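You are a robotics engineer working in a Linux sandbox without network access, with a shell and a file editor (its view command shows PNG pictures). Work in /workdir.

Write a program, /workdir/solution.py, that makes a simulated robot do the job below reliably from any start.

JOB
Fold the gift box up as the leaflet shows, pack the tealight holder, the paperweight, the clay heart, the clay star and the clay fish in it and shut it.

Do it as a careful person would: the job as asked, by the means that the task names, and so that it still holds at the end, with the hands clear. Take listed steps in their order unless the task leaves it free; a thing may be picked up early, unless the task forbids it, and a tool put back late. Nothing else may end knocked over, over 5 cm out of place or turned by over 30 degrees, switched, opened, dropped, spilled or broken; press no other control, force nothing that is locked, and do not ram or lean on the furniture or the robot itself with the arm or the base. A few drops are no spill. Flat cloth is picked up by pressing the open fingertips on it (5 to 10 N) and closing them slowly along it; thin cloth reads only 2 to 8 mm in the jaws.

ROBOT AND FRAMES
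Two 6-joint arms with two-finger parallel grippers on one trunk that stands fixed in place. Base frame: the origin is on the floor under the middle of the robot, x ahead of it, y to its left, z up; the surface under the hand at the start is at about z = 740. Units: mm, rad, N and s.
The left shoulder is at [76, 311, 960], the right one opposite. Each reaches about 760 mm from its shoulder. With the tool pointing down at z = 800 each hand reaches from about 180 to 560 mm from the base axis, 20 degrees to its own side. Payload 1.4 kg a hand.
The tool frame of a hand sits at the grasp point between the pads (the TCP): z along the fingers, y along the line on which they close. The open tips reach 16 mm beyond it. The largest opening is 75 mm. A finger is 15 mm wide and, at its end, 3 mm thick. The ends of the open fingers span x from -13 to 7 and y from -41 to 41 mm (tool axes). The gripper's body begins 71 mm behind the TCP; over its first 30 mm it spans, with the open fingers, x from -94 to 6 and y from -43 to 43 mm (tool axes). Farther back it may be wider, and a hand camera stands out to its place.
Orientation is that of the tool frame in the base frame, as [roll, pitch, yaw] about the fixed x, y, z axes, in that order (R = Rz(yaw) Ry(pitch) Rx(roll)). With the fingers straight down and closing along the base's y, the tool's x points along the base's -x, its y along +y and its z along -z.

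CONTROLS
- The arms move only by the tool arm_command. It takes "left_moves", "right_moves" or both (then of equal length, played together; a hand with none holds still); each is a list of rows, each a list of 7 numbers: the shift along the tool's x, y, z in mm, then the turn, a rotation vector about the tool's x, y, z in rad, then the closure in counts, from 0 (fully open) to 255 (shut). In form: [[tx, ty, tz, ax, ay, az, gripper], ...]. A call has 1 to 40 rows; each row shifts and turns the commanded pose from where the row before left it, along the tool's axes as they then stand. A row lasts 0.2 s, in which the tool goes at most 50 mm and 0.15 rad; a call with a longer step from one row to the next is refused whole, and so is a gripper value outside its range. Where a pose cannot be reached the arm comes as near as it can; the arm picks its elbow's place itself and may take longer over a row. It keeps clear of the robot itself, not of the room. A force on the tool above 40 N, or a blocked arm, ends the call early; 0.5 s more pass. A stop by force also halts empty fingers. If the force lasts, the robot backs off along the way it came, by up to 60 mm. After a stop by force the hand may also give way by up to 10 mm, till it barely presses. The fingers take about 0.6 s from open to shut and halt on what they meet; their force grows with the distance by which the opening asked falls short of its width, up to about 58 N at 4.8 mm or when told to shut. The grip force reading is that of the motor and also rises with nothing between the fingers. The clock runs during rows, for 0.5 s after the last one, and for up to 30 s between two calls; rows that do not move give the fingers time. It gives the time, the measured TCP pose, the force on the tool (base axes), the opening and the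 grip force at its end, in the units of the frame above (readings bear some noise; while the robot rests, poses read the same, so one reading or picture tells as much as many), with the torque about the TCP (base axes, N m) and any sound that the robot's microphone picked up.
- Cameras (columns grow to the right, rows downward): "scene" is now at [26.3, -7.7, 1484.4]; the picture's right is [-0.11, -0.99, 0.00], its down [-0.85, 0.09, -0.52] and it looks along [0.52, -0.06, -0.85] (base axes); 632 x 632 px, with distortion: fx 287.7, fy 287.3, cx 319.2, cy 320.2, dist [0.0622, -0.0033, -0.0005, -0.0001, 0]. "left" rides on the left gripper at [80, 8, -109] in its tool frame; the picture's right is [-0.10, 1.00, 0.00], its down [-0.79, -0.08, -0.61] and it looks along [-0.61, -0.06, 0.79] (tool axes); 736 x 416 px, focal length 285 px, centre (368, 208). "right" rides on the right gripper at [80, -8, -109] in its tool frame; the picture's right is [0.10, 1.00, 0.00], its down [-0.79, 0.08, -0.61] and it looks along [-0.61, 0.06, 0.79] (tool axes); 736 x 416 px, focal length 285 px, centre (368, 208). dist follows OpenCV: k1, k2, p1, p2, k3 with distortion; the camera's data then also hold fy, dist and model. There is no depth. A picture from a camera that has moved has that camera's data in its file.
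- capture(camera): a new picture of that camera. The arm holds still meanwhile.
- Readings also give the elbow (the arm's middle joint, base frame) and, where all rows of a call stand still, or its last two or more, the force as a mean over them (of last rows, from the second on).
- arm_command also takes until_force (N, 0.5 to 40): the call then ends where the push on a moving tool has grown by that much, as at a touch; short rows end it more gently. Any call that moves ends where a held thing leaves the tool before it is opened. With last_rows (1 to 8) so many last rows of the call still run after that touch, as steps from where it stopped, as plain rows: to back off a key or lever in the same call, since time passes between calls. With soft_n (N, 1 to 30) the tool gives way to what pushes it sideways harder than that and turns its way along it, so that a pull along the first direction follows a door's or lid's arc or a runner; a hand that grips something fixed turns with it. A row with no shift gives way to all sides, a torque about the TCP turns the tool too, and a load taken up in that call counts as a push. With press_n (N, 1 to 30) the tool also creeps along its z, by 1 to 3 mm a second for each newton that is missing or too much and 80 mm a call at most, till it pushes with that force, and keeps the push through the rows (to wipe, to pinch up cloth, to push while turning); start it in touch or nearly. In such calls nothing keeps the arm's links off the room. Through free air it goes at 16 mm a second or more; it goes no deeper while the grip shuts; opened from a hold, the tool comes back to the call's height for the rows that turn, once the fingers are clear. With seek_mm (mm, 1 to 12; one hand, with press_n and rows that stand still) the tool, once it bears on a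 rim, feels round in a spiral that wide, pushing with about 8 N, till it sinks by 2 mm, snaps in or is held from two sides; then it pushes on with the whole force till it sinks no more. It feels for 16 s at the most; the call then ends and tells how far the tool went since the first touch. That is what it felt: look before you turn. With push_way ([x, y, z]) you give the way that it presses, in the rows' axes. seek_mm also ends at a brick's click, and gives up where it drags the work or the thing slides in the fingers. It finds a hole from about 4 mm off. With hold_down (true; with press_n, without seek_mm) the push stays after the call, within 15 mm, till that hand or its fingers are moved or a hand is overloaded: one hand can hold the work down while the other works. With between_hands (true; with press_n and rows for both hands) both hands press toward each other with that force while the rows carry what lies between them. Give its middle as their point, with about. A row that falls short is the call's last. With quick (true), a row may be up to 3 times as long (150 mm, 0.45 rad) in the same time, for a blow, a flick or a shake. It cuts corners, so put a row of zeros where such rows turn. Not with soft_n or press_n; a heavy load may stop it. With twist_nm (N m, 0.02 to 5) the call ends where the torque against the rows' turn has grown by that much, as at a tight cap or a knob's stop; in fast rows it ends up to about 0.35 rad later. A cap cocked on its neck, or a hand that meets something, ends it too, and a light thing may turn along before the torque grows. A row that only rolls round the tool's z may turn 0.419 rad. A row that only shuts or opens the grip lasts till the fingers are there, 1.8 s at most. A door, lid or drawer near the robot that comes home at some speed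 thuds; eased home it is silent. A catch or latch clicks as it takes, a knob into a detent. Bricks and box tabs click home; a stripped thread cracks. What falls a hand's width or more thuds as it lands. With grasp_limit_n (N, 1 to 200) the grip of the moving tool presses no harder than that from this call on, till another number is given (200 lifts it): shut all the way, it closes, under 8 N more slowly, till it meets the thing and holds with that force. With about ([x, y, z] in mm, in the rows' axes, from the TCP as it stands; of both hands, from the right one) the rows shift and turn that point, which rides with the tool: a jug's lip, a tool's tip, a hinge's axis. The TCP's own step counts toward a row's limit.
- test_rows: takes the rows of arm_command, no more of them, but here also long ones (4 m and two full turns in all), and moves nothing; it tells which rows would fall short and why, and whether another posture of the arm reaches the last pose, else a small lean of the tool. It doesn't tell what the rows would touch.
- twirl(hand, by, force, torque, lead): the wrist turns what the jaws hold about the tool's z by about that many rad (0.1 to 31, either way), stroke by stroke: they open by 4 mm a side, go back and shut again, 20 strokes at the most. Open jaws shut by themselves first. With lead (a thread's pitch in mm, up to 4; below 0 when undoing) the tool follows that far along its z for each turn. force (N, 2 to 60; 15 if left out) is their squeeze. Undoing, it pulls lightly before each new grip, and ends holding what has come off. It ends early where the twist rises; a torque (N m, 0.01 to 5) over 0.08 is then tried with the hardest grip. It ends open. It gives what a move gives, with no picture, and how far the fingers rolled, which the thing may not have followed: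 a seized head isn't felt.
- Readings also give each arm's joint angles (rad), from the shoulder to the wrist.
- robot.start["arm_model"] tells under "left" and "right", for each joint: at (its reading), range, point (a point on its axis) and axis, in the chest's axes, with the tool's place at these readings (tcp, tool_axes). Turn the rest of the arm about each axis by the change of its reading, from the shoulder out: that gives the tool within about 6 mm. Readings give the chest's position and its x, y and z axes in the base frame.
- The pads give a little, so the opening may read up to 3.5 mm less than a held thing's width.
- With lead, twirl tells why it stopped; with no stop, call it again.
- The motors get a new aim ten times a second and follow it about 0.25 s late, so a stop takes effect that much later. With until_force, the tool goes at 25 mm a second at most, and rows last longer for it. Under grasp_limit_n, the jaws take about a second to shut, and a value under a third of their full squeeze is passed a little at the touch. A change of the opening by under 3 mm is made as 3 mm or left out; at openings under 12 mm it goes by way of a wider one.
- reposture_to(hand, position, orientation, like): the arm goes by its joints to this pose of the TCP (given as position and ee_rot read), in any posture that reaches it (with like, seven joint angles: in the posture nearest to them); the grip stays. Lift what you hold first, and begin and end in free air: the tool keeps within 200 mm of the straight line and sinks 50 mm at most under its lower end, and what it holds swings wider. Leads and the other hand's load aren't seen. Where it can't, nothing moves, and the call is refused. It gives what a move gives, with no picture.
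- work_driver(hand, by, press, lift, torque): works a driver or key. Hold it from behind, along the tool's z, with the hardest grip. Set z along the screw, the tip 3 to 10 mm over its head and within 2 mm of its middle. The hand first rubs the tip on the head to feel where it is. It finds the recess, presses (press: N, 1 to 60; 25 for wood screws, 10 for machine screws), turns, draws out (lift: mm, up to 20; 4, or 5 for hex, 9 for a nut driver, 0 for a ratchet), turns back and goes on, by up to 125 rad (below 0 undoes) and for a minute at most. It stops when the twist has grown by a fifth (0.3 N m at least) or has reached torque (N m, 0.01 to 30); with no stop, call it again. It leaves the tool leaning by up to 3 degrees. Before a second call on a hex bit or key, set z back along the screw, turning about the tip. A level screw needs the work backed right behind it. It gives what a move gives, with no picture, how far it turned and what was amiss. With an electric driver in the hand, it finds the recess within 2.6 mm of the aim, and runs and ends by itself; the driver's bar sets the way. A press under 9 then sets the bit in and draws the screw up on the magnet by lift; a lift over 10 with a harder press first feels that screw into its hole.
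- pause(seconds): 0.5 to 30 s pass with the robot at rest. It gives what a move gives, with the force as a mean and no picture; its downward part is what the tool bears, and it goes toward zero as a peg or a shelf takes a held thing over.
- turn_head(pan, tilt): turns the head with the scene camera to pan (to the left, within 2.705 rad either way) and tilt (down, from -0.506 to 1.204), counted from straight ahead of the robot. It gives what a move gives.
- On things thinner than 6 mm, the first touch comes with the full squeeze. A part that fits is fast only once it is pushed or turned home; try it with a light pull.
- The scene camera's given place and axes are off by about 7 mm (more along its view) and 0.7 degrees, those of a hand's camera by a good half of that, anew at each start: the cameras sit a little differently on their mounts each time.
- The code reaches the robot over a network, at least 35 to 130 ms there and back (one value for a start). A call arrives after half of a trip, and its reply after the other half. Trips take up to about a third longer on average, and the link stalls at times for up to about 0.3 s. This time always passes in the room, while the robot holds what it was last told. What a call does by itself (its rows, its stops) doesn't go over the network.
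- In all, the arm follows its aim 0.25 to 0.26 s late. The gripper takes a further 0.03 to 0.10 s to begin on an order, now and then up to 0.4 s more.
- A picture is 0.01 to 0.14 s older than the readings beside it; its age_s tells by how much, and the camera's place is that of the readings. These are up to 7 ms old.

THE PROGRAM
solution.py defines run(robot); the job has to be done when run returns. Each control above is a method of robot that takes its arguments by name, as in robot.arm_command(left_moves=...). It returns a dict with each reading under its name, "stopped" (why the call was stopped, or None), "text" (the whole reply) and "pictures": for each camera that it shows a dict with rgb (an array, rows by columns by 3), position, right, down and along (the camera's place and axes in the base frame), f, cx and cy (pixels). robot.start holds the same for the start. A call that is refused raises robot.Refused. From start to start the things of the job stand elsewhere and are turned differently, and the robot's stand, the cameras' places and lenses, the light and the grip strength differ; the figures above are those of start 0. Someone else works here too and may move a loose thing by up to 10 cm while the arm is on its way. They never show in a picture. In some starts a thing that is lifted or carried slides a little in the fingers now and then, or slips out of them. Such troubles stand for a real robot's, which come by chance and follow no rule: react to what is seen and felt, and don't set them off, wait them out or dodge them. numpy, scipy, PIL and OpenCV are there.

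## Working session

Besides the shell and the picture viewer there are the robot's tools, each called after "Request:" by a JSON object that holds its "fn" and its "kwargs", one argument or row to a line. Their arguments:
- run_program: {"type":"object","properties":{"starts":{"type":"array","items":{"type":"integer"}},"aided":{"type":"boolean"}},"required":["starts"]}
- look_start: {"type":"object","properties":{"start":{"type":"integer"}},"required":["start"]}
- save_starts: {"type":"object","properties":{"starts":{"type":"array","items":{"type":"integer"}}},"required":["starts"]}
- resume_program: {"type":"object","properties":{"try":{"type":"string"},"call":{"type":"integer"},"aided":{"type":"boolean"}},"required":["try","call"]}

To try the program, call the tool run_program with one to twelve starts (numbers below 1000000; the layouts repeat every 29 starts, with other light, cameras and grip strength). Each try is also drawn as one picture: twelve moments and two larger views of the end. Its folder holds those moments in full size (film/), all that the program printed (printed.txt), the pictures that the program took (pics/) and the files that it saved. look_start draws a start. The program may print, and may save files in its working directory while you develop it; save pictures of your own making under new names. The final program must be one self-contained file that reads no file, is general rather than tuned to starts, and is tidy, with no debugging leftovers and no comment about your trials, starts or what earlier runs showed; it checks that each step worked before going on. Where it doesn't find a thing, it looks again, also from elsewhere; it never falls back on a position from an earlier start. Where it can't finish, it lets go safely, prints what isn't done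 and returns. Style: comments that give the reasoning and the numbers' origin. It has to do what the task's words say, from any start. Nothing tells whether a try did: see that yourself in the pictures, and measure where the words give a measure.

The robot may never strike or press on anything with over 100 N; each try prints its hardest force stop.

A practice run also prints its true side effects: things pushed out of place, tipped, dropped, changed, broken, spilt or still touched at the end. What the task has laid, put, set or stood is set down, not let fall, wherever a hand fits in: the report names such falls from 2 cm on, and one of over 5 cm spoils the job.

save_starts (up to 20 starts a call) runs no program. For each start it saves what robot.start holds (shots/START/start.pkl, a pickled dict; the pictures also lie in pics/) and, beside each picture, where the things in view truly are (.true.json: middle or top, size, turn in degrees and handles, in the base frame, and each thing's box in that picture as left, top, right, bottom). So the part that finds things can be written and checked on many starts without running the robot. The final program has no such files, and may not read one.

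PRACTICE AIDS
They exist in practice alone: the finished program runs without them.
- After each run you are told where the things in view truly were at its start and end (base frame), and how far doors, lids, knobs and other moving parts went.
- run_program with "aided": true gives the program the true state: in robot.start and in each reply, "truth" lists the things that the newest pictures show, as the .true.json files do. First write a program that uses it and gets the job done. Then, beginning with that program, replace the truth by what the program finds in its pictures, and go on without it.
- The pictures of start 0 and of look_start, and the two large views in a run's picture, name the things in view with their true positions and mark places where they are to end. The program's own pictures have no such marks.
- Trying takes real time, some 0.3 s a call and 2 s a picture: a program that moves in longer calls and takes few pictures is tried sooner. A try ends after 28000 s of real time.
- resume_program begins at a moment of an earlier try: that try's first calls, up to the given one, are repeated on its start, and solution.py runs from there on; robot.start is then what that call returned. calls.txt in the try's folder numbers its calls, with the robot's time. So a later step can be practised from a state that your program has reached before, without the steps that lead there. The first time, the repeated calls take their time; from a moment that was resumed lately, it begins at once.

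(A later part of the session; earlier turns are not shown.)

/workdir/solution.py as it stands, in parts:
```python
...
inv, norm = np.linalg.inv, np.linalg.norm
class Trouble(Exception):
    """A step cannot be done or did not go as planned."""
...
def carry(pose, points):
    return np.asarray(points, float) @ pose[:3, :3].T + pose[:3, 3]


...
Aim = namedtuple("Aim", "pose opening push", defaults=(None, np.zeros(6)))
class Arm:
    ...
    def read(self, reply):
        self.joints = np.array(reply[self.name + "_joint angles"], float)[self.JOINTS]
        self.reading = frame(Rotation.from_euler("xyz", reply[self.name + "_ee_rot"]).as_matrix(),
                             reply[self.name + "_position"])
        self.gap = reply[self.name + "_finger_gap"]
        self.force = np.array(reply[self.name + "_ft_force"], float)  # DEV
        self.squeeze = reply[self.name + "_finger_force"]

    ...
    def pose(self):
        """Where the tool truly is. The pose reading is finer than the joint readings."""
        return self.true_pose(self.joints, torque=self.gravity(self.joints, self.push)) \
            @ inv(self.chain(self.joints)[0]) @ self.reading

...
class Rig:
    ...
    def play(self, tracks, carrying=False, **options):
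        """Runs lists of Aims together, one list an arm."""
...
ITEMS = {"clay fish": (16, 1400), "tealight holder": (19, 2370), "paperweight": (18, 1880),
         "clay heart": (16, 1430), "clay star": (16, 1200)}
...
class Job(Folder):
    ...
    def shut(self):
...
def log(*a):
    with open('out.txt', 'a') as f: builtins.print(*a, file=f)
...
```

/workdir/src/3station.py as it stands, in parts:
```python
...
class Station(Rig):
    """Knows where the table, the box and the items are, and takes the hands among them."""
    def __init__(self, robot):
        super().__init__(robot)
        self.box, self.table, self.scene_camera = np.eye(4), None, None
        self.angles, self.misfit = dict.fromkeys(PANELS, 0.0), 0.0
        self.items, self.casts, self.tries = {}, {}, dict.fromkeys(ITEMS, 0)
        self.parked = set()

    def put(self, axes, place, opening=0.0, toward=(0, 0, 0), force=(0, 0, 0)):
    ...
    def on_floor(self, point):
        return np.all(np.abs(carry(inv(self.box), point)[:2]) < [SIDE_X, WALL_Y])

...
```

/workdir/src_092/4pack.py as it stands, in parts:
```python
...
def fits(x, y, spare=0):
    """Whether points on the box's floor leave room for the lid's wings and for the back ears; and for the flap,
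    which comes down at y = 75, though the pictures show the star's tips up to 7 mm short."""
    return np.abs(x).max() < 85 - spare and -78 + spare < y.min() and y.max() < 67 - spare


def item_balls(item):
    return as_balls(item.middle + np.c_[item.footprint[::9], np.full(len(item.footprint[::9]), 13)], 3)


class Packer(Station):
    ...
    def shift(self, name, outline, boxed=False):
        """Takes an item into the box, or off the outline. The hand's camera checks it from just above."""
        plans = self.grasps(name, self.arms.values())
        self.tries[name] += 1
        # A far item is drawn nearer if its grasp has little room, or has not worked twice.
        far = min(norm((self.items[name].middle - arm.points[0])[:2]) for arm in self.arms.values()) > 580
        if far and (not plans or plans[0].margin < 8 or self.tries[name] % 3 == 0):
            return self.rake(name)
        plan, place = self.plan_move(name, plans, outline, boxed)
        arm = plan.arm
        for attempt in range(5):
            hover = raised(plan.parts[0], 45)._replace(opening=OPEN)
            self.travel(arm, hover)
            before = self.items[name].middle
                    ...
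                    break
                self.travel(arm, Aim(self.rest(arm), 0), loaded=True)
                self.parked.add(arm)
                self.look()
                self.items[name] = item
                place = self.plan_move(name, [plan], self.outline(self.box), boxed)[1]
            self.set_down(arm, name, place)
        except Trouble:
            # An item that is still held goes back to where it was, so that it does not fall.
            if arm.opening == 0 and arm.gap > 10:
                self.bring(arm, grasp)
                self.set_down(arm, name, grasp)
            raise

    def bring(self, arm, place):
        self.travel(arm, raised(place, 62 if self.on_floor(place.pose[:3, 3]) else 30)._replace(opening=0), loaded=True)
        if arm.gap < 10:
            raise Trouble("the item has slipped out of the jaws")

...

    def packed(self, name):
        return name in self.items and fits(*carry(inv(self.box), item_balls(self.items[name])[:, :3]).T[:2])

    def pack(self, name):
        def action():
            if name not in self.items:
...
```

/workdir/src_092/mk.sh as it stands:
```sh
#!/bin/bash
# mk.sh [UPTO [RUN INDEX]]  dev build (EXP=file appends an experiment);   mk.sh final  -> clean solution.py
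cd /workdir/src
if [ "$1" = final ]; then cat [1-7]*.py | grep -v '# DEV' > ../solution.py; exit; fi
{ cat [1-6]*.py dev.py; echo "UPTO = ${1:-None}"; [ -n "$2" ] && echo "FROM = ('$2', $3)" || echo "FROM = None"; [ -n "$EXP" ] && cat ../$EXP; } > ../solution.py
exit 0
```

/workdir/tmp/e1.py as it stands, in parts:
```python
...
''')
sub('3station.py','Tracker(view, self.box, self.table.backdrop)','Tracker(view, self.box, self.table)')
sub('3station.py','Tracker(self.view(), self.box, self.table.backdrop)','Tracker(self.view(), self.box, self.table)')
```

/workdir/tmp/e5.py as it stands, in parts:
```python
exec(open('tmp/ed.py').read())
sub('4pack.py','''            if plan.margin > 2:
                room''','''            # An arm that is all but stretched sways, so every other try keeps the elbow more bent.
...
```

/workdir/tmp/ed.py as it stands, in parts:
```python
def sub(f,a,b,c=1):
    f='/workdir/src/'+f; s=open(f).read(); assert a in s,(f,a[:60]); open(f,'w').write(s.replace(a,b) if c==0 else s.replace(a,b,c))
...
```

Request:
{"fn": "run_program", "kwargs": {
  "starts": [356,418,431,411,428,422,407,409,412,413,415,421],
  "aided": true
}}

```text
start 356: the program ran to its end; ended at 1444 s after 517 calls; force stops 0; side effects: none; picture: runs/095_start356/film.png
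truly, at the start (base frame, mm): gift box middle [372.0, 62.0, 741.0], turned 164.0 degrees; tealight holder middle [345.0, -362.0, 749.0], turned -25.0 degrees; gift box inside top [371.0, 60.0, 743.0], turned 164.0 degrees; paperweight middle [439.0, -410.0, 749.0], turned 135.0 degrees; clay heart middle [404.0, 465.0, 748.0], turned -114.0 degrees; clay star middle [370.0, 338.0, 748.0], turned -147.0 degrees; clay fish middle [610.0, 294.0, 748.0], turned -82.0 degrees; gift box inner wall middle [419.0, 225.0, 741.0], turned to -0.0 degrees (shut 90.0, open 0.0); gift box wall top middle [411.0, 197.0, 741.0], turned to -0.0 degrees (shut 90.0, open 0.0); gift box front wall middle [403.0, 170.0, 741.0], turned to -0.0 degrees (shut 90.0, open 0.0); gift box right front ear middle [286.0, 204.0, 741.0], turned to -0.0 degrees (shut 90.0, open 0.0); gift box left front ear middle [520.0, 136.0, 741.0], turned to -0.0 degrees (shut 90.0, open 0.0); gift box right side middle [254.0, 96.0, 741.0], turned to 0.0 degrees (shut 90.0, open 0.0); gift box lid flap middle [283.0, -247.0, 741.0], turned to 0.0 degrees (shut 90.0, open 0.0); gift box left side middle [489.0, 28.0, 741.0], turned to 0.0 degrees (shut 90.0, open 0.0); gift box back wall middle [341.0, -46.0, 741.0], turned to -0.0 degrees (shut 90.0, open 0.0)
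truly, at the end (base frame, mm): gift box middle [388.0, 32.0, 741.0], turned 180.0 degrees; clay star middle [434.0, 68.0, 751.0], turned 74.0 degrees; gift box wall top middle [389.0, 116.0, 793.0], turned to 86.3 degrees (shut 90.0, open 0.0); gift box front wall middle [389.0, 119.0, 767.0], turned to 89.4 degrees (shut 90.0, open 0.0); gift box inner wall middle [389.0, 112.0, 768.0], turned to 93.0 degrees (shut 90.0, open 0.0)
truly, parts that move: gift box inner wall turns from 90 (shut) to 0 (open) degrees: -0 at the start, -0 to 107.4 on the way, 93 at the end; gift box wall top turns from 90 (shut) to 0 (open) degrees: -0 at the start, -0.2 to 140.5 on the way, 86.3 at the end; gift box front wall turns from 90 (shut) to 0 (open) degrees: -0 at the start, -0.1 to 90.9 on the way, 89.4 at the end; gift box right front ear turns from 90 (shut) to 0 (open) degrees: -0 at the start, -24.1 to 147.3 on the way, 89.6 at the end; gift box left front ear turns from 90 (shut) to 0 (open) degrees: -0 at the start, -12.5 to 147.4 on the way, 89.6 at the end; gift box right side turns from 90 (shut) to 0 (open) degrees: 0 at the start, 0 to 144.8 on the way, 89 at the end; gift box lid flap turns from 90 (shut) to 0 (open) degrees: 0 at the start, 0 to 108.4 on the way, 86.5 at the end; gift box left side turns from 90 (shut) to 0 (open) degrees: 0 at the start, 0 to 140.6 on the way, 89 at the end

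start 418: the program ran to its end; ended at 1431 s after 513 calls; force stops 0; side effects: none; picture: runs/095_start418/film.png
truly, at the start (base frame, mm): gift box middle [362.0, -25.0, 741.0], turned 154.0 degrees; tealight holder middle [570.0, -477.0, 749.0], turned 93.0 degrees; gift box inside top [361.0, -27.0, 743.0], turned 154.0 degrees; paperweight middle [304.0, -454.0, 749.0], turned -45.0 degrees; clay heart middle [541.0, 249.0, 748.0], turned 134.0 degrees; clay star middle [244.0, 341.0, 748.0], turned 65.0 degrees; clay fish middle [352.0, 371.0, 748.0], turned 173.0 degrees; gift box right front ear middle [302.0, 130.0, 741.0], turned to -0.0 degrees (shut 90.0, open 0.0); gift box inner wall middle [437.0, 127.0, 741.0], turned to -0.0 degrees (shut 90.0, open 0.0); gift box wall top middle [424.0, 102.0, 741.0], turned to -0.0 degrees (shut 90.0, open 0.0); gift box front wall middle [411.0, 76.0, 741.0], turned to -0.0 degrees (shut 90.0, open 0.0); gift box right side middle [252.0, 29.0, 741.0], turned to 0.0 degrees (shut 90.0, open 0.0); gift box back wall middle [312.0, -126.0, 741.0], turned to -0.0 degrees (shut 90.0, open 0.0); gift box lid middle [265.0, -222.0, 741.0], turned to 0.0 degrees (shut 90.0, open 0.0); gift box left back ear middle [422.0, -179.0, 741.0], turned to 0.0 degrees (shut 90.0, open 0.0); gift box right back ear middle [203.0, -71.0, 741.0], turned to 0.0 degrees (shut 90.0, open 0.0)
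truly, at the end (base frame, mm): clay star middle [429.0, 51.0, 751.0], turned -144.0 degrees; gift box wall top middle [382.0, 106.0, 792.0], turned to 95.0 degrees (shut 90.0, open 0.0); gift box front wall middle [382.0, 110.0, 767.0], turned to 89.5 degrees (shut 90.0, open 0.0); gift box inner wall middle [382.0, 102.0, 767.0], turned to 84.2 degrees (shut 90.0, open 0.0)
truly, parts that move: gift box right front ear turns from 90 (shut) to 0 (open) degrees: -0 at the start, -24 to 147 on the way, 89.6 at the end; gift box inner wall turns from 90 (shut) to 0 (open) degrees: -0 at the start, -0 to 94.9 on the way, 84.2 at the end; gift box wall top turns from 90 (shut) to 0 (open) degrees: -0 at the start, -0.2 to 141.8 on the way, 95 at the end; gift box front wall turns from 90 (shut) to 0 (open) degrees: -0 at the start, -0.1 to 91.1 on the way, 89.5 at the end; gift box right side turns from 90 (shut) to 0 (open) degrees: 0 at the start, 0 to 144.8 on the way, 89.8 at the end; gift box back wall turns from 90 (shut) to 0 (open) degrees: -0 at the start, -2.6 to 90.5 on the way, 87.7 at the end; gift box lid turns from 90 (shut) to 0 (open) degrees: 0 at the start, -0.9 to 94.2 on the way, 94.2 at the end; gift box left back ear turns from 90 (shut) to 0 (open) degrees: 0 at the start, -10.2 to 155.2 on the way, 89.5 at the end

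start 431: the program ran to its end; ended at 1507 s after 542 calls; force stops 0; side effects: none; picture: runs/095_start431/film.png
truly, at the start (base frame, mm): gift box middle [355.0, 54.0, 741.0], turned 150.0 degrees; tealight holder middle [330.0, -463.0, 749.0], turned -49.0 degrees; gift box inside top [355.0, 53.0, 743.0], turned 150.0 degrees; paperweight middle [615.0, -354.0, 749.0], turned 77.0 degrees; clay heart middle [247.0, 376.0, 748.0], turned -74.0 degrees; clay star middle [380.0, 345.0, 748.0], turned 110.0 degrees; clay fish middle [546.0, 270.0, 748.0], turned -119.0 degrees; gift box right front ear middle [305.0, 213.0, 741.0], turned to -0.0 degrees (shut 90.0, open 0.0); gift box wall top middle [425.0, 177.0, 741.0], turned to -0.0 degrees (shut 90.0, open 0.0); gift box front wall middle [411.0, 152.0, 741.0], turned to -0.0 degrees (shut 90.0, open 0.0); gift box inner wall middle [439.0, 202.0, 741.0], turned to -0.0 degrees (shut 90.0, open 0.0); gift box right side middle [249.0, 115.0, 741.0], turned to 0.0 degrees (shut 90.0, open 0.0); gift box left front ear middle [517.0, 92.0, 741.0], turned to -0.0 degrees (shut 90.0, open 0.0); gift box right back ear middle [194.0, 17.0, 741.0], turned to 0.0 degrees (shut 90.0, open 0.0); gift box left side middle [462.0, -6.0, 741.0], turned to 0.0 degrees (shut 90.0, open 0.0); gift box back wall middle [300.0, -43.0, 741.0], turned to -0.0 degrees (shut 90.0, open 0.0)
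truly, at the end (base frame, mm): gift box middle [386.0, 23.0, 741.0], turned -179.0 degrees; clay star middle [434.0, 60.0, 751.0], turned -19.0 degrees; gift box wall top middle [385.0, 107.0, 792.0], turned to 90.9 degrees (shut 90.0, open 0.0); gift box front wall middle [385.0, 110.0, 767.0], turned to 89.4 degrees (shut 90.0, open 0.0); gift box inner wall middle [385.0, 103.0, 767.0], turned to 88.4 degrees (shut 90.0, open 0.0)
truly, parts that move: gift box right front ear turns from 90 (shut) to 0 (open) degrees: -0 at the start, -21.4 to 147.1 on the way, 89.6 at the end; gift box wall top turns from 90 (shut) to 0 (open) degrees: -0 at the start, -0.2 to 143.3 on the way, 90.9 at the end; gift box front wall turns from 90 (shut) to 0 (open) degrees: -0 at the start, -0.1 to 90.6 on the way, 89.4 at the end; gift box inner wall turns from 90 (shut) to 0 (open) degrees: -0 at the start, -0 to 105.6 on the way, 88.4 at the end; gift box right side turns from 90 (shut) to 0 (open) degrees: 0 at the start, 0 to 143.8 on the way, 89.2 at the end; gift box left front ear turns from 90 (shut) to 0 (open) degrees: -0 at the start, -25.2 to 147.1 on the way, 89.6 at the end; gift box right back ear turns from 90 (shut) to 0 (open) degrees: 0 at the start, -21.3 to 161.1 on the way, 89.5 at the end; gift box left side turns from 90 (shut) to 0 (open) degrees: 0 at the start, 0 to 145.2 on the way, 89.2 at the end

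start 411: the program ran to its end; ended at 1449 s after 540 calls; force stops 0; side effects: none; picture: runs/095_start411/film.png
truly, at the start (base frame, mm): gift box middle [403.0, 32.0, 741.0], turned 168.0 degrees; tealight holder middle [416.0, -411.0, 749.0], turned 24.0 degrees; gift box inside top [403.0, 30.0, 743.0], turned 168.0 degrees; paperweight middle [269.0, -363.0, 749.0], turned 143.0 degrees; clay heart middle [280.0, 313.0, 748.0], turned 90.0 degrees; clay star middle [439.0, 317.0, 748.0], turned 133.0 degrees; clay fish middle [221.0, 392.0, 748.0], turned -80.0 degrees; gift box right front ear middle [306.0, 167.0, 741.0], turned to -0.0 degrees (shut 90.0, open 0.0); gift box lid flap middle [338.0, -283.0, 741.0], turned to 0.0 degrees (shut 90.0, open 0.0); gift box inner wall middle [437.0, 198.0, 741.0], turned to -0.0 degrees (shut 90.0, open 0.0); gift box wall top middle [432.0, 170.0, 741.0], turned to -0.0 degrees (shut 90.0, open 0.0); gift box front wall middle [426.0, 142.0, 741.0], turned to -0.0 degrees (shut 90.0, open 0.0); gift box right side middle [283.0, 57.0, 741.0], turned to 0.0 degrees (shut 90.0, open 0.0); gift box left lid wing middle [467.0, -209.0, 741.0], turned to 0.0 degrees (shut 90.0, open 0.0); gift box lid middle [358.0, -183.0, 741.0], turned to 0.0 degrees (shut 90.0, open 0.0); gift box left front ear middle [545.0, 117.0, 741.0], turned to -0.0 degrees (shut 90.0, open 0.0)
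truly, at the end (base frame, mm): gift box middle [387.0, 28.0, 741.0], turned 180.0 degrees; clay star middle [433.0, 62.0, 751.0], turned -4.0 degrees; gift box wall top middle [387.0, 112.0, 792.0], turned to 90.9 degrees (shut 90.0, open 0.0); gift box front wall middle [387.0, 115.0, 767.0], turned to 89.5 degrees (shut 90.0, open 0.0); gift box inner wall middle [387.0, 108.0, 767.0], turned to 88.6 degrees (shut 90.0, open 0.0)
truly, parts that move: gift box right front ear turns from 90 (shut) to 0 (open) degrees: -0 at the start, -22.2 to 146.9 on the way, 89.6 at the end; gift box lid flap turns from 90 (shut) to 0 (open) degrees: 0 at the start, 0 to 108.6 on the way, 85.8 at the end; gift box inner wall turns from 90 (shut) to 0 (open) degrees: -0 at the start, -0 to 107.7 on the way, 88.6 at the end; gift box wall top turns from 90 (shut) to 0 (open) degrees: -0 at the start, -0.2 to 142.9 on the way, 90.9 at the end; gift box front wall turns from 90 (shut) to 0 (open) degrees: -0 at the start, -0.1 to 89.9 on the way, 89.5 at the end; gift box right side turns from 90 (shut) to 0 (open) degrees: 0 at the start, 0 to 144.1 on the way, 89.2 at the end; gift box left lid wing turns from 90 (shut) to 0 (open) degrees: 0 at the start, 0 to 157.4 on the way, 91.7 at the end; gift box lid turns from 90 (shut) to 0 (open) degrees: 0 at the start, -0.8 to 93.5 on the way, 93.5 at the end

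start 428: the program ran to its end; ended at 1392 s after 513 calls; force stops 0; side effects: none; picture: runs/095_start428/film.png
truly, at the start (base frame, mm): gift box middle [349.0, 9.0, 741.0], turned -174.0 degrees; tealight holder middle [384.0, -489.0, 749.0], turned 94.0 degrees; gift box inside top [349.0, 7.0, 743.0], turned -174.0 degrees; paperweight middle [482.0, -448.0, 749.0], turned 83.0 degrees; clay heart middle [223.0, 355.0, 748.0], turned 31.0 degrees; clay star middle [296.0, 278.0, 748.0], turned 166.0 degrees; clay fish middle [635.0, 208.0, 748.0], turned -89.0 degrees; gift box right front ear middle [216.0, 109.0, 741.0], turned to -0.0 degrees (shut 90.0, open 0.0); gift box front wall middle [338.0, 121.0, 741.0], turned to -0.0 degrees (shut 90.0, open 0.0); gift box wall top middle [335.0, 150.0, 741.0], turned to -0.0 degrees (shut 90.0, open 0.0); gift box inner wall middle [332.0, 178.0, 741.0], turned to -0.0 degrees (shut 90.0, open 0.0); gift box right side middle [227.0, -3.0, 741.0], turned to 0.0 degrees (shut 90.0, open 0.0); gift box lid flap middle [380.0, -311.0, 741.0], turned to 0.0 degrees (shut 90.0, open 0.0); gift box left front ear middle [459.0, 133.0, 741.0], turned to -0.0 degrees (shut 90.0, open 0.0); gift box right back ear middle [238.0, -114.0, 741.0], turned to 0.0 degrees (shut 90.0, open 0.0); gift box left side middle [470.0, 21.0, 741.0], turned to 0.0 degrees (shut 90.0, open 0.0)
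truly, at the end (base frame, mm): gift box middle [378.0, 38.0, 741.0], turned -177.0 degrees; tealight holder middle [329.0, -7.0, 752.0], turned 155.0 degrees; paperweight middle [425.0, -3.0, 752.0], turned -128.0 degrees; clay heart middle [326.0, 64.0, 751.0], turned -67.0 degrees; clay star middle [424.0, 76.0, 751.0], turned 45.0 degrees; clay fish middle [373.0, 13.0, 751.0], turned -83.0 degrees; gift box wall top middle [374.0, 122.0, 792.0], turned to 92.5 degrees (shut 90.0, open 0.0); gift box front wall middle [374.0, 125.0, 767.0], turned to 89.5 degrees (shut 90.0, open 0.0); gift box inner wall middle [374.0, 118.0, 767.0], turned to 86.7 degrees (shut 90.0, open 0.0)
truly, parts that move: gift box right front ear turns from 90 (shut) to 0 (open) degrees: -0 at the start, -26.8 to 147.1 on the way, 89.6 at the end; gift box front wall turns from 90 (shut) to 0 (open) degrees: -0 at the start, -0.1 to 90.7 on the way, 89.5 at the end; gift box wall top turns from 90 (shut) to 0 (open) degrees: -0 at the start, -0.1 to 142.8 on the way, 92.5 at the end; gift box inner wall turns from 90 (shut) to 0 (open) degrees: -0 at the start, -0 to 109.5 on the way, 86.7 at the end; gift box right side turns from 90 (shut) to 0 (open) degrees: 0 at the start, 0 to 145.8 on the way, 89.8 at the end; gift box lid flap turns from 90 (shut) to 0 (open) degrees: 0 at the start, -0.1 to 107.1 on the way, 85.8 at the end; gift box left front ear turns from 90 (shut) to 0 (open) degrees: -0 at the start, -23.9 to 147.1 on the way, 89.6 at the end; gift box right back ear turns from 90 (shut) to 0 (open) degrees: 0 at the start, -26.8 to 161.4 on the way, 89.5 at the end

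start 422: the program ran to its end; ended at 1467 s after 549 calls; force stops 0; side effects: none; picture: runs/095_start422/film.png
truly, at the start (base frame, mm): gift box middle [438.0, 121.0, 741.0], turned -164.0 degrees; tealight holder middle [461.0, -410.0, 749.0], turned -71.0 degrees; gift box inside top [438.0, 119.0, 743.0], turned -164.0 degrees; paperweight middle [573.0, -332.0, 749.0], turned 30.0 degrees; clay heart middle [710.0, 403.0, 748.0], turned -126.0 degrees; clay star middle [346.0, 411.0, 748.0], turned -91.0 degrees; clay fish middle [583.0, 325.0, 748.0], turned 161.0 degrees; gift box inner wall middle [390.0, 284.0, 741.0], turned to -0.0 degrees (shut 90.0, open 0.0); gift box wall top middle [398.0, 256.0, 741.0], turned to -0.0 degrees (shut 90.0, open 0.0); gift box front wall middle [406.0, 229.0, 741.0], turned to -0.0 degrees (shut 90.0, open 0.0); gift box right lid wing middle [393.0, -124.0, 741.0], turned to 0.0 degrees (shut 90.0, open 0.0); gift box right front ear middle [289.0, 195.0, 741.0], turned to -0.0 degrees (shut 90.0, open 0.0); gift box lid flap middle [528.0, -188.0, 741.0], turned to 0.0 degrees (shut 90.0, open 0.0); gift box left front ear middle [523.0, 263.0, 741.0], turned to -0.0 degrees (shut 90.0, open 0.0)
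truly, at the end (base frame, mm): clay star middle [421.0, 55.0, 751.0], turned 145.0 degrees; gift box wall top middle [372.0, 105.0, 792.0], turned to 92.2 degrees (shut 90.0, open 0.0); gift box front wall middle [372.0, 109.0, 767.0], turned to 89.4 degrees (shut 90.0, open 0.0); gift box inner wall middle [372.0, 101.0, 767.0], turned to 87.0 degrees (shut 90.0, open 0.0)
truly, parts that move: gift box inner wall turns from 90 (shut) to 0 (open) degrees: -0 at the start, -0 to 108.6 on the way, 87 at the end; gift box wall top turns from 90 (shut) to 0 (open) degrees: -0 at the start, -0.2 to 147.1 on the way, 92.2 at the end; gift box front wall turns from 90 (shut) to 0 (open) degrees: -0 at the start, -0.1 to 90.9 on the way, 89.4 at the end; gift box right lid wing turns from 90 (shut) to 0 (open) degrees: 0 at the start, -1 to 156.5 on the way, 91.5 at the end; gift box right front ear turns from 90 (shut) to 0 (open) degrees: -0 at the start, -20.9 to 147 on the way, 89.6 at the end; gift box lid flap turns from 90 (shut) to 0 (open) degrees: 0 at the start, -0.1 to 109.2 on the way, 85.9 at the end; gift box left front ear turns from 90 (shut) to 0 (open) degrees: -0 at the start, -16 to 146.7 on the way, 89.6 at the end; gift box right side turns from 90 (shut) to 0 (open) degrees: 0 at the start, 0 to 143.6 on the way, 89.4 at the end

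start 407: the program ran to its end; ended at 1421 s after 511 calls; force stops 0; side effects: none; picture: runs/095_start407/film.png
truly, at the start (base frame, mm): gift box middle [479.0, 18.0, 741.0], turned 166.0 degrees; tealight holder middle [412.0, -445.0, 749.0], turned -25.0 degrees; gift box inside top [479.0, 16.0, 743.0], turned 166.0 degrees; paperweight middle [289.0, -390.0, 749.0], turned 145.0 degrees; clay heart middle [492.0, 366.0, 748.0], turned 96.0 degrees; clay star middle [560.0, 280.0, 748.0], turned 10.0 degrees; clay fish middle [588.0, 362.0, 748.0], turned -140.0 degrees; gift box lid flap middle [403.0, -295.0, 741.0], turned to 0.0 degrees (shut 90.0, open 0.0); gift box right lid wing middle [318.0, -172.0, 741.0], turned to 0.0 degrees (shut 90.0, open 0.0); gift box lid middle [428.0, -195.0, 741.0], turned to 0.0 degrees (shut 90.0, open 0.0); gift box right front ear middle [387.0, 156.0, 741.0], turned to -0.0 degrees (shut 90.0, open 0.0); gift box left lid wing middle [536.0, -225.0, 741.0], turned to 0.0 degrees (shut 90.0, open 0.0)
truly, at the end (base frame, mm): clay star middle [422.0, 41.0, 751.0], turned 64.0 degrees; gift box wall top middle [377.0, 95.0, 792.0], turned to 91.7 degrees (shut 90.0, open 0.0); gift box front wall middle [377.0, 98.0, 767.0], turned to 89.4 degrees (shut 90.0, open 0.0)
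truly, parts that move: gift box lid flap turns from 90 (shut) to 0 (open) degrees: 0 at the start, -0.1 to 109.4 on the way, 86.4 at the end; gift box right lid wing turns from 90 (shut) to 0 (open) degrees: 0 at the start, 0 to 161.4 on the way, 94.8 at the end; gift box lid turns from 90 (shut) to 0 (open) degrees: 0 at the start, -0.7 to 93.3 on the way, 93.3 at the end; gift box right front ear turns from 90 (shut) to 0 (open) degrees: -0 at the start, -22.7 to 147 on the way, 89.6 at the end; gift box left lid wing turns from 90 (shut) to 0 (open) degrees: 0 at the start, 0 to 158.1 on the way, 92 at the end; gift box inner wall turns from 90 (shut) to 0 (open) degrees: -0 at the start, -0 to 107.4 on the way, 87.5 at the end; gift box front wall turns from 90 (shut) to 0 (open) degrees: -0 at the start, -0.1 to 90.4 on the way, 89.4 at the end; gift box right side turns from 90 (shut) to 0 (open) degrees: 0 at the start, 0 to 144.3 on the way, 89.4 at the end

start 409: the program ran to its end; ended at 1522 s after 543 calls; force stops 0; side effects: none; picture: runs/095_start409/film.png
truly, at the start (base frame, mm): gift box middle [435.0, 96.0, 741.0], turned -157.0 degrees; tealight holder middle [533.0, -295.0, 749.0], turned 38.0 degrees; gift box inside top [436.0, 95.0, 743.0], turned -157.0 degrees; paperweight middle [293.0, -335.0, 749.0], turned -45.0 degrees; clay heart middle [433.0, 447.0, 748.0], turned -18.0 degrees; clay star middle [331.0, 348.0, 748.0], turned 175.0 degrees; clay fish middle [546.0, 384.0, 748.0], turned -92.0 degrees; gift box wall top middle [380.0, 226.0, 741.0], turned to -0.0 degrees (shut 90.0, open 0.0); gift box inner wall middle [369.0, 252.0, 741.0], turned to -0.0 degrees (shut 90.0, open 0.0); gift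 box front wall middle [391.0, 199.0, 741.0], turned to -0.0 degrees (shut 90.0, open 0.0); gift box left front ear middle [503.0, 248.0, 741.0], turned to -0.0 degrees (shut 90.0, open 0.0); gift box right front ear middle [279.0, 152.0, 741.0], turned to -0.0 degrees (shut 90.0, open 0.0); gift box right back ear middle [367.0, -55.0, 741.0], turned to 0.0 degrees (shut 90.0, open 0.0); gift box right side middle [323.0, 48.0, 741.0], turned to 0.0 degrees (shut 90.0, open 0.0); gift box left side middle [548.0, 144.0, 741.0], turned to 0.0 degrees (shut 90.0, open 0.0); gift box right lid wing middle [420.0, -152.0, 741.0], turned to 0.0 degrees (shut 90.0, open 0.0)
truly, at the end (base frame, mm): gift box middle [386.0, 14.0, 741.0], turned -179.0 degrees; clay star middle [431.0, 49.0, 751.0], turned 55.0 degrees; gift box wall top middle [384.0, 97.0, 792.0], turned to 91.0 degrees (shut 90.0, open 0.0); gift box front wall middle [384.0, 100.0, 767.0], turned to 89.4 degrees (shut 90.0, open 0.0); gift box inner wall middle [384.0, 93.0, 767.0], turned to 88.3 degrees (shut 90.0, open 0.0)
truly, parts that move: gift box wall top turns from 90 (shut) to 0 (open) degrees: -0 at the start, -0.2 to 139.3 on the way, 91 at the end; gift box inner wall turns from 90 (shut) to 0 (open) degrees: -0 at the start, -0 to 110.6 on the way, 88.3 at the end; gift box front wall turns from 90 (shut) to 0 (open) degrees: -0 at the start, -0.1 to 90.5 on the way, 89.4 at the end; gift box left front ear turns from 90 (shut) to 0 (open) degrees: -0 at the start, -27.9 to 147.5 on the way, 89.6 at the end; gift box right front ear turns from 90 (shut) to 0 (open) degrees: -0 at the start, -22.5 to 147.1 on the way, 89.6 at the end; gift box right back ear turns from 90 (shut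) to 0 (open) degrees: 0 at the start, -22.4 to 161.4 on the way, 89.5 at the end; gift box right side turns from 90 (shut) to 0 (open) degrees: 0 at the start, 0 to 144.2 on the way, 89.2 at the end; gift box left side turns from 90 (shut) to 0 (open) degrees: 0 at the start, 0 to 146.7 on the way, 89.4 at the end

start 412: the program ran to its end; ended at 1405 s after 522 calls; force stops 0; side effects: none; picture: runs/095_start412/film.png
truly, at the start (base frame, mm): gift box middle [403.0, 103.0, 741.0], turned 156.0 degrees; tealight holder middle [295.0, -430.0, 749.0], turned -109.0 degrees; gift box inside top [402.0, 101.0, 743.0], turned 156.0 degrees; paperweight middle [338.0, -321.0, 749.0], turned 29.0 degrees; clay heart middle [276.0, 315.0, 748.0], turned 77.0 degrees; clay star middle [339.0, 391.0, 748.0], turned 164.0 degrees; clay fish middle [496.0, 362.0, 748.0], turned -79.0 degrees; gift box right front ear middle [338.0, 256.0, 741.0], turned to -0.0 degrees (shut 90.0, open 0.0); gift box right side middle [291.0, 153.0, 741.0], turned to 0.0 degrees (shut 90.0, open 0.0); gift box front wall middle [449.0, 205.0, 741.0], turned to -0.0 degrees (shut 90.0, open 0.0); gift box wall top middle [461.0, 231.0, 741.0], turned to -0.0 degrees (shut 90.0, open 0.0); gift box inner wall middle [473.0, 257.0, 741.0], turned to -0.0 degrees (shut 90.0, open 0.0); gift box lid flap middle [269.0, -190.0, 741.0], turned to 0.0 degrees (shut 90.0, open 0.0); gift box right back ear middle [245.0, 51.0, 741.0], turned to 0.0 degrees (shut 90.0, open 0.0); gift box left front ear middle [560.0, 155.0, 741.0], turned to -0.0 degrees (shut 90.0, open 0.0); gift box back wall middle [356.0, 0.0, 741.0], turned to -0.0 degrees (shut 90.0,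 open 0.0)
truly, at the end (base frame, mm): clay star middle [426.0, 68.0, 751.0], turned 2.0 degrees; gift box wall top middle [383.0, 116.0, 793.0], turned to 87.1 degrees (shut 90.0, open 0.0); gift box front wall middle [383.0, 119.0, 767.0], turned to 89.5 degrees (shut 90.0, open 0.0); gift box inner wall middle [383.0, 112.0, 768.0], turned to 92.3 degrees (shut 90.0, open 0.0)
truly, parts that move: gift box right front ear turns from 90 (shut) to 0 (open) degrees: -0 at the start, -26.1 to 147 on the way, 89.6 at the end; gift box right side turns from 90 (shut) to 0 (open) degrees: 0 at the start, 0 to 145.5 on the way, 89 at the end; gift box front wall turns from 90 (shut) to 0 (open) degrees: -0 at the start, -0.1 to 90.6 on the way, 89.5 at the end; gift box wall top turns from 90 (shut) to 0 (open) degrees: -0 at the start, -0.2 to 142.2 on the way, 87.1 at the end; gift box inner wall turns from 90 (shut) to 0 (open) degrees: -0 at the start, -0 to 107.6 on the way, 92.3 at the end; gift box lid flap turns from 90 (shut) to 0 (open) degrees: 0 at the start, -0.1 to 108.2 on the way, 86 at the end; gift box right back ear turns from 90 (shut) to 0 (open) degrees: 0 at the start, -26 to 161.5 on the way, 89.6 at the end; gift box left front ear turns from 90 (shut) to 0 (open) degrees: -0 at the start, -28.5 to 147.2 on the way, 89.6 at the end

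start 413: the program ran to its end; ended at 1427 s after 519 calls; force stops 0; side effects: none; picture: runs/095_start413/film.png
truly, at the start (base frame, mm): gift box middle [467.0, 103.0, 741.0], turned 171.0 degrees; tealight holder middle [445.0, -311.0, 749.0], turned -39.0 degrees; gift box inside top [467.0, 101.0, 743.0], turned 171.0 degrees; paperweight middle [332.0, -418.0, 749.0], turned -173.0 degrees; clay heart middle [383.0, 508.0, 748.0], turned 57.0 degrees; clay star middle [334.0, 372.0, 748.0], turned -63.0 degrees; clay fish middle [457.0, 442.0, 748.0], turned 103.0 degrees; gift box right front ear middle [364.0, 233.0, 741.0], turned to -0.0 degrees (shut 90.0, open 0.0); gift box right side middle [346.0, 122.0, 741.0], turned to 0.0 degrees (shut 90.0, open 0.0); gift box lid flap middle [417.0, -215.0, 741.0], turned to 0.0 degrees (shut 90.0, open 0.0); gift box front wall middle [485.0, 214.0, 741.0], turned to -0.0 degrees (shut 90.0, open 0.0); gift box wall top middle [489.0, 242.0, 741.0], turned to -0.0 degrees (shut 90.0, open 0.0); gift box inner wall middle [493.0, 271.0, 741.0], turned to -0.0 degrees (shut 90.0, open 0.0); gift box right back ear middle [329.0, 12.0, 741.0], turned to 0.0 degrees (shut 90.0, open 0.0); gift box back wall middle [449.0, -8.0, 741.0], turned to -0.0 degrees (shut 90.0, open 0.0); gift box lid middle [433.0, -114.0, 741.0], turned to 0.0 degrees (shut 90.0, open 0.0)
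truly, at the end (base frame, mm): gift box middle [385.0, 26.0, 741.0], turned -179.0 degrees; clay star middle [428.0, 56.0, 751.0], turned 151.0 degrees; gift box wall top middle [383.0, 109.0, 792.0], turned to 91.2 degrees (shut 90.0, open 0.0); gift box front wall middle [383.0, 113.0, 767.0], turned to 89.4 degrees (shut 90.0, open 0.0); gift box inner wall middle [383.0, 105.0, 767.0], turned to 88.1 degrees (shut 90.0, open 0.0)
truly, parts that move: gift box right front ear turns from 90 (shut) to 0 (open) degrees: -0 at the start, -27.9 to 146.7 on the way, 89.6 at the end; gift box right side turns from 90 (shut) to 0 (open) degrees: 0 at the start, 0 to 146.6 on the way, 90 at the end; gift box lid flap turns from 90 (shut) to 0 (open) degrees: 0 at the start, -0.1 to 110 on the way, 85.4 at the end; gift box front wall turns from 90 (shut) to 0 (open) degrees: -0 at the start, -0.1 to 90.4 on the way, 89.4 at the end; gift box wall top turns from 90 (shut) to 0 (open) degrees: -0 at the start, -0.2 to 143.3 on the way, 91.2 at the end; gift box inner wall turns from 90 (shut) to 0 (open) degrees: -0 at the start, -0 to 108.7 on the way, 88.1 at the end; gift box right back ear turns from 90 (shut) to 0 (open) degrees: 0 at the start, -27.9 to 161.1 on the way, 89.5 at the end; gift box back wall turns from 90 (shut) to 0 (open) degrees: -0 at the start, -1.7 to 90.5 on the way, 87.6 at the end

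start 415: the program ran to its end; ended at 1431 s after 531 calls; force stops 0; side effects: none; picture: runs/095_start415/film.png
truly, at the start (base frame, mm): gift box middle [446.0, -4.0, 741.0], turned -179.0 degrees; tealight holder middle [419.0, -466.0, 749.0], turned 171.0 degrees; gift box inside top [446.0, -6.0, 743.0], turned -179.0 degrees; paperweight middle [542.0, -388.0, 749.0], turned -134.0 degrees; clay heart middle [526.0, 274.0, 748.0], turned -17.0 degrees; clay star middle [693.0, 218.0, 748.0], turned 179.0 degrees; clay fish middle [367.0, 352.0, 748.0], turned -76.0 degrees; gift box right back ear middle [327.0, -119.0, 741.0], turned to 0.0 degrees (shut 90.0, open 0.0); gift box right lid wing middle [340.0, -230.0, 741.0], turned to 0.0 degrees (shut 90.0, open 0.0); gift box right front ear middle [321.0, 105.0, 741.0], turned to -0.0 degrees (shut 90.0, open 0.0); gift box right side middle [324.0, -8.0, 741.0], turned to 0.0 degrees (shut 90.0, open 0.0); gift box back wall middle [449.0, -117.0, 741.0], turned to -0.0 degrees (shut 90.0, open 0.0); gift box lid middle [452.0, -224.0, 741.0], turned to 0.0 degrees (shut 90.0, open 0.0); gift box front wall middle [443.0, 108.0, 741.0], turned to -0.0 degrees (shut 90.0, open 0.0); gift box lid flap middle [454.0, -326.0, 741.0], turned to 0.0 degrees (shut 90.0, open 0.0); gift box wall top middle [442.0, 137.0, 741.0], turned to -0.0 degrees (shut 90.0, open 0.0)
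truly, at the end (base frame, mm): clay star middle [453.0, 46.0, 751.0], turned -103.0 degrees; gift box wall top middle [392.0, 100.0, 792.0], turned to 92.2 degrees (shut 90.0, open 0.0); gift box front wall middle [392.0, 103.0, 767.0], turned to 89.4 degrees (shut 90.0, open 0.0)
truly, parts that move: gift box right back ear turns from 90 (shut) to 0 (open) degrees: 0 at the start, -27.6 to 161.2 on the way, 89.4 at the end; gift box right lid wing turns from 90 (shut) to 0 (open) degrees: 0 at the start, -0.2 to 156.6 on the way, 92.8 at the end; gift box right front ear turns from 90 (shut) to 0 (open) degrees: -0 at the start, -27.6 to 147.1 on the way, 89.6 at the end; gift box right side turns from 90 (shut) to 0 (open) degrees: 0 at the start, 0 to 146.1 on the way, 89.5 at the end; gift box back wall turns from 90 (shut) to 0 (open) degrees: -0 at the start, -2.8 to 90.5 on the way, 87.6 at the end; gift box lid turns from 90 (shut) to 0 (open) degrees: 0 at the start, -1 to 93.7 on the way, 93.7 at the end; gift box front wall turns from 90 (shut) to 0 (open) degrees: -0 at the start, -0.1 to 90.8 on the way, 89.4 at the end; gift box lid flap turns from 90 (shut) to 0 (open) degrees: 0 at the start, 0 to 108.3 on the way, 86 at the end

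start 421: the program ran to its end; ended at 1549 s after 550 calls; force stops 0; side effects: none; picture: runs/095_start421/film.png
truly, at the start (base frame, mm): gift box middle [484.0, 75.0, 741.0], turned 172.0 degrees; tealight holder middle [413.0, -497.0, 749.0], turned 97.0 degrees; gift box inside top [484.0, 74.0, 743.0], turned 172.0 degrees; paperweight middle [643.0, -338.0, 749.0], turned -160.0 degrees; clay heart middle [421.0, 387.0, 748.0], turned 126.0 degrees; clay star middle [701.0, 327.0, 748.0], turned 129.0 degrees; clay fish middle [768.0, 234.0, 748.0], turned -109.0 degrees; gift box lid flap middle [438.0, -243.0, 741.0], turned to 0.0 degrees (shut 90.0, open 0.0); gift box right lid wing middle [342.0, -129.0, 741.0], turned to 0.0 degrees (shut 90.0, open 0.0); gift box right front ear middle [379.0, 204.0, 741.0], turned to -0.0 degrees (shut 90.0, open 0.0); gift box lid middle [453.0, -142.0, 741.0], turned to 0.0 degrees (shut 90.0, open 0.0); gift box inner wall middle [508.0, 243.0, 741.0], turned to -0.0 degrees (shut 90.0, open 0.0)
truly, at the end (base frame, mm): gift box middle [380.0, 16.0, 741.0], turned -180.0 degrees; tealight holder middle [329.0, -27.0, 752.0], turned 179.0 degrees; gift box inside top [381.0, 14.0, 743.0], turned -180.0 degrees; paperweight middle [424.0, -27.0, 752.0], turned -160.0 degrees; clay heart middle [332.0, 50.0, 751.0], turned 98.0 degrees; clay star middle [428.0, 50.0, 751.0], turned -175.0 degrees; clay fish middle [378.0, -14.0, 751.0], turned -88.0 degrees; gift box wall top middle [380.0, 99.0, 793.0], turned to 84.0 degrees (shut 90.0, open 0.0); gift box front wall middle [380.0, 102.0, 767.0], turned to 89.5 degrees (shut 90.0, open 0.0); gift box inner wall middle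 [380.0, 95.0, 768.0], turned to 95.3 degrees (shut 90.0, open 0.0)
truly, parts that move: gift box lid flap turns from 90 (shut) to 0 (open) degrees: 0 at the start, -0.1 to 110.2 on the way, 86.4 at the end; gift box right lid wing turns from 90 (shut) to 0 (open) degrees: 0 at the start, -1.5 to 161.4 on the way, 94.3 at the end; gift box right front ear turns from 90 (shut) to 0 (open) degrees: -0 at the start, -22.3 to 147.3 on the way, 89.6 at the end; gift box lid turns from 90 (shut) to 0 (open) degrees: 0 at the start, -1.1 to 93.1 on the way, 93.1 at the end; gift box inner wall turns from 90 (shut) to 0 (open) degrees: -0 at the start, -0 to 108.5 on the way, 95.3 at the end; gift box wall top turns from 90 (shut) to 0 (open) degrees: -0 at the start, -0.2 to 141.9 on the way, 84 at the end; gift box front wall turns from 90 (shut) to 0 (open) degrees: -0 at the start, -0.1 to 91 on the way, 89.5 at the end; gift box right back ear turns from 90 (shut) to 0 (open) degrees: 0 at the start, -22.3 to 161.5 on the way, 89.7 at the end
```

```bash
cd /workdir; dev/s 095; for d in runs/095*; do echo $d $(tail -3 $d/out.txt | grep look | tail -1 | cut -c1-150); done
```

```text
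start356 1322s/1809r looks 4:2 6:3 13:3 20:0 21:2 | 11:left DONE call 517 real 2008
start407 1298s/1841r looks 4:2 13:3 20:0 21:2 | 11:left DONE call 511 real 2049
start409 1403s/1945r looks 4:3 5:4 13:3 20:0 21:2 | 11:leftx3 DONE call 543 real 2136
start411 1330s/1921r looks 13:4 15:2 20:0 21:2 | 11:leftx2 DONE call 540 real 2117
start412 1288s/1807r looks 4:3 13:3 20:0 21:2 | 11:left DONE call 522 real 1995
start413 1307s/1838r looks 4:3 13:3 20:0 21:2 | 11:leftx2 DONE call 519 real 2034
start415 1311s/1879r looks 4:2 15:2 17:2 20:0 21:2 | 11:leftx2 15:T[the clay fish is no longer where it was] 17:left 17:T[stopped in row 3 (right hand): the held ] DONE call 531 real 2071
start418 1308s/1802r looks 4:2 13:3 20:0 21:2 | 11:leftx3 DONE call 513 real 1997
start421 1428s/1944r looks 4:2 6:3 15:4 19:2 20:0 21:2 | 11:left DONE call 550 real 2128
start422 1347s/1952r looks 4:3 10:2 11:6 20:0 21:2 | 11:left DONE call 549 real 2149
start428 1272s/1778r looks 13:3 17:2 20:0 21:2 | 11:left 17:left 17:T[stopped in row 3 (right hand): the held ] DONE call 513 real 1976
start431 1386s/1902r looks 5:3 6:3 13:3 17:2 20:0 21:2 | 11:left 17:left 17:T[the item has slipped out of the jaws] DONE call 542 real 2090
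runs/095_start356 look 1444 box [393. 24.5] -0.4 err [ 1.3 -0. ] -0.4 fit 0.000 back=87() lid=96() flap=88(86.5) no: fish,older,eight,heart, star
runs/095_start407 look 1421 box [371.6 15.8] -0.8 fit 0.000 back=87() lid=96() flap=88() no: fish,older,eight,heart, star
runs/095_start409 look 1522 box [376.1 17.5] 1.0 err [ 0. -0.9] 0.0 fit 0.000 back=87() lid=97() flap=88() no: fish,older,eight,heart, star
runs/095_start411 look 1448 box [376.9 19. ] -0.9 err [-0.2 -0.3] -0.9 fit 0.000 back=87() lid=96() flap=88() no: fish,older,eight,heart, star
runs/095_start412 look 1405 box [370.4 20.9] -1.1 fit 0.000 back=87() lid=96() flap=88() no: fish,older,eight,heart, star
runs/095_start413 look 1427 box [383.1 19.6] 1.3 err [ 0.2 -0.7] 0.3 fit 0.000 back=87() lid=97() flap=88() no: fish,older,eight,heart, star
runs/095_start415 look 1431 box [395.5 18.2] -0.2 fit 0.000 back=87() lid=97() flap=88() no: fish,older,eight,heart, star
runs/095_start418 look 1431 box [381.8 20.5] 0.2 fit 0.000 back=87() lid=97() flap=88(85.5) no: fish,older,eight,heart, star
runs/095_start421 look 1549 box [383.6 23.2] 0.4 err [ 0.4 -0.9] 0.4 fit 0.000 back=87() lid=95() flap=88() no: fish,older,eight,heart, star
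runs/095_start422 look 1466 box [362. 26.] 2.7 fit 0.000 back=87() lid=96() flap=88() no: fish,older,eight,heart, star
runs/095_start428 look 1392 box [388.9 22.9] 2.2 err [ 1.4 -0.5] -0.8 fit 0.000 back=87() lid=97() flap=88(85.8) no: fish,older,eight,heart, star
runs/095_start431 look 1506 box [386.2 28.8] 0.8 err [-0.7 -0.4] -0.2 fit 0.000 back=86() lid=96() flap=88() no: fish,older,eight,heart, star
```

```bash
cd /workdir; for r in 415 428 431; do echo "## $r"; sed -n '/== 17/,/== 18/p' runs/095_start$r/out.txt | cut -c1-230; done; sed -n '/== 15/,/== 16/p' runs/095_start415/out.txt | cut -c1-200
```

```text
## 415
== 17 pack the paperweight (call 432, 1144 s, real 1603, near 366)
  item paperweight right [ 344.2 -428.2  740. ] [-0.6  0.2  0. ] 0.83 47 48 [ 0.  0. -1.] err [-2.6  0.5]
  held 46.7 17.2 [-0.1 -0.9 -0.9]
  lead left 2 [0. 0. 0.] [-0.9 -0.3 -0.3]
  lead right 3 [0. 0. 0.] [-0.5  0.2  0.9]
  !! 1162.1 stopped in row 3 (right hand): the held thing left the tool; the commanded pose is now the measured one []
  down 0.0 [ -0.9  -0.7 -13.5]
  down 0.0 [ -0.4   0.2 -13.2]
  down 0.0 [ -0.7   0.4 -13.5]
  down 0.0 [ -1.7   0.2 -13.4]
TROUBLE stopped in row 3 (right hand): the held thing left the tool; the commanded pose is now the measured one
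 look 1180 box [393.6  11.2] -2.0 err [0.8 0.8] 0.0 fit 0.000 
  item paperweight right [ 338.6 -431.4  740. ] [-0.9  0.1  0. ] 0.84 47 47 [ 0.  0. -1.] err [-3.2  0.3]
  held 46.7 16.5 [-0.6  0.3 -0.2]
  lead right 110 [0. 0. 0.] [-1.9 -2.4  0.6]
  down 46.7 [ 3.3  1.3 -0.2]
 look 1222 box [393.5  11.2] -2.0 err [0.7 0.9] 0.0 fit 0.000 
== 18 pack the clay heart (call 464, 1222 s, real 1725, near 380)
## 428
== 17 pack the paperweight (call 413, 1121 s, real 1552, near 352)
  item paperweight right [ 488.1 -464.5  740. ] [1.5 0.3 0. ] 0.84 47 22 [ 0.  0. -1.] err [-3.4 -1.9]
  held 47.6 17.5 [ 0.1  2.6 -2.6]
  lead left 4 [0. 0. 0.] [1.1 0.4 1. ]
  lead right 3 [0. 0. 0.] [-4.9  2.2 -0.1]
  !! 1139.4 stopped in row 3 (right hand): the held thing left the tool; the commanded pose is now the measured one []
  down 0.0 [ -0.2   1.4 -14.3]
  down 0.0 [ -0.6  -0.  -14.1]
  down 0.0 [ -0.9  -0.4 -14.2]
  down 0.0 [  0.    0.2 -14.4]
TROUBLE stopped in row 3 (right hand): the held thing left the tool; the commanded pose is now the measured one
 look 1159 box [388.4  11.4] 0.8 err [ 1. -1.] -0.2 fit 0.000 
  item paperweight right [ 480.5 -467.9  740. ] [1.3 0.6 0. ] 0.85 48 25 [ 0.  0. -1.] err [-4.  -1.3]
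  held 47.6 17.4 [ 0.9 -0.5  0.1]
  down 47.6 [ 3.9  2.  -0.6]
 look 1201 box [388.5  11.5] 0.8 err [ 1.  -0.9] -0.2 fit 0.000 
== 18 pack the clay heart (call 446, 1201 s, real 1662, near 363)
## 431
== 17 pack the paperweight (call 448, 1242 s, real 1702, near 346)
  item paperweight right [ 612.9 -349.4  740. ] [-1.3 -1.3  0. ] 0.72 44 19 [ 0.5 -0.2 -0.8] err [-3.  -1.6]
  held 46.4 16.5 [ 0.9  0.9 -1.1]
  lead left 2 [0. 0. 0.] [1.1 0.1 0.5]
  lead right 221 [0. 0. 0.] [-2.2 -0.7 -2.2]
  !! 1267.4 stopped in row 11 (right hand): the held thing left the tool; the commanded pose is now the measured one []
TROUBLE the item has slipped out of the jaws
 look 1279 box [385.7  16.2] -0.6 err [-1.2  0. ] 0.4 fit 0.000 
  item paperweight right [ 556.2 -224.7  740. ] [ 0.3 -0.8  0. ] 0.66 44 25 [ 0.6 -0.  -0.8] err [-0.7 -1.9]
  held 47.5 16.7 [ 0.4 -1.1 -2.4]
  down 47.5 [ 3.2  1.3 -2.8]
 look 1314 box [385.8  16.2] -0.6 err [-1.1  0. ] 0.4 fit 0.000 
== 18 pack the clay heart (call 475, 1314 s, real 1807, near 351)
== 15 pack the clay fish (call 399, 1060 s, real 1492, near 36)
TROUBLE the clay fish is no longer where it was
 look 1076 box [393.3  11.1] -1.9 err [0.5 0.8] 0.1 fit 0.000 
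  item clay fish left [331.1 267.8 740. ] [-0.1 -0.4  0. ] 1.31 38 39 [ 0.  0. -1.] err [ 0.3 -0.6]
  held 33.1 17.6 [ 0.3  0.7 -0. ]
  down 33.1 [-0.3 -0.2 -0.2]
 look 1110 box [393.1  11.1] -1.9 err [0.3 0.8] 0.1 fit 0.001 
== 16 pack the tealight holder (call 419, 1110 s, real 1550, near 325)
```

```bash
cd /workdir; cat > tmp/e.py <<'E'
exec(open('tmp/ed.py').read())
sub('3station.py','''        self.parked = set()
''','''        self.parked, self.fallen = set(), set()
''')
sub('4pack.py','''        self.tries[name] += 1
''','''        self.tries[name] += 1
        self.fallen.discard(name)
''')
sub('4pack.py','''            # An item that is still held goes back to where it was, so that it does not fall.
            if arm.opening == 0 and arm.gap > 10:
                self.bring(arm, grasp)
                self.set_down(arm, name, grasp)
            raise
''','''            # Empty jaws take a second to shut. An item that is still held goes back to where it was.
            self.play({arm: [Aim(arm.aim, arm.opening)] * 7})
            if arm.gap < 10:
                self.fallen.add(name)
            elif arm.opening == 0:
                self.bring(arm, grasp)
                self.set_down(arm, name, grasp)
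            raise
''')
sub('4pack.py','''    def packed(self, name):
        return name in self.items and fits(*carry(inv(self.box), item_balls(self.items[name])[:, :3]).T[:2])
''','''    def packed(self, name):
        """An item that has fallen into the box may lie askew, so it is taken up and set down anew."""
        return name in set(self.items) - self.fallen \\
            and fits(*carry(inv(self.box), item_balls(self.items[name])[:, :3]).T[:2])
''')
E
python3 tmp/e.py
cat > dev/x8.py <<'E'
_set_down = Packer.set_down
def set_down(self, arm, name, place):
    which = list(ITEMS)[int(abs(self.robot.start['left_position'][0]) * 10) % 12 % 5] if int(abs(self.robot.start['left_position'][0]) * 10) % 12 < 5 else None
    if name == which and self.on_floor(place.pose[:3, 3]) and not getattr(self, 'dropped', 0):
        self.dropped = 1; log('  EXPERIMENT drop', name)
        self.play({arm: [Aim(arm.aim, 75)] * 6 + [Aim(arm.aim, 0)]})
        raise Trouble('experiment')
    _set_down(self, arm, name, place)
Packer.set_down = set_down
E
EXP=dev/x8.py src/mk.sh; python3 -c "import ast;ast.parse(open('solution.py').read())"
```

```text
(no output)
```

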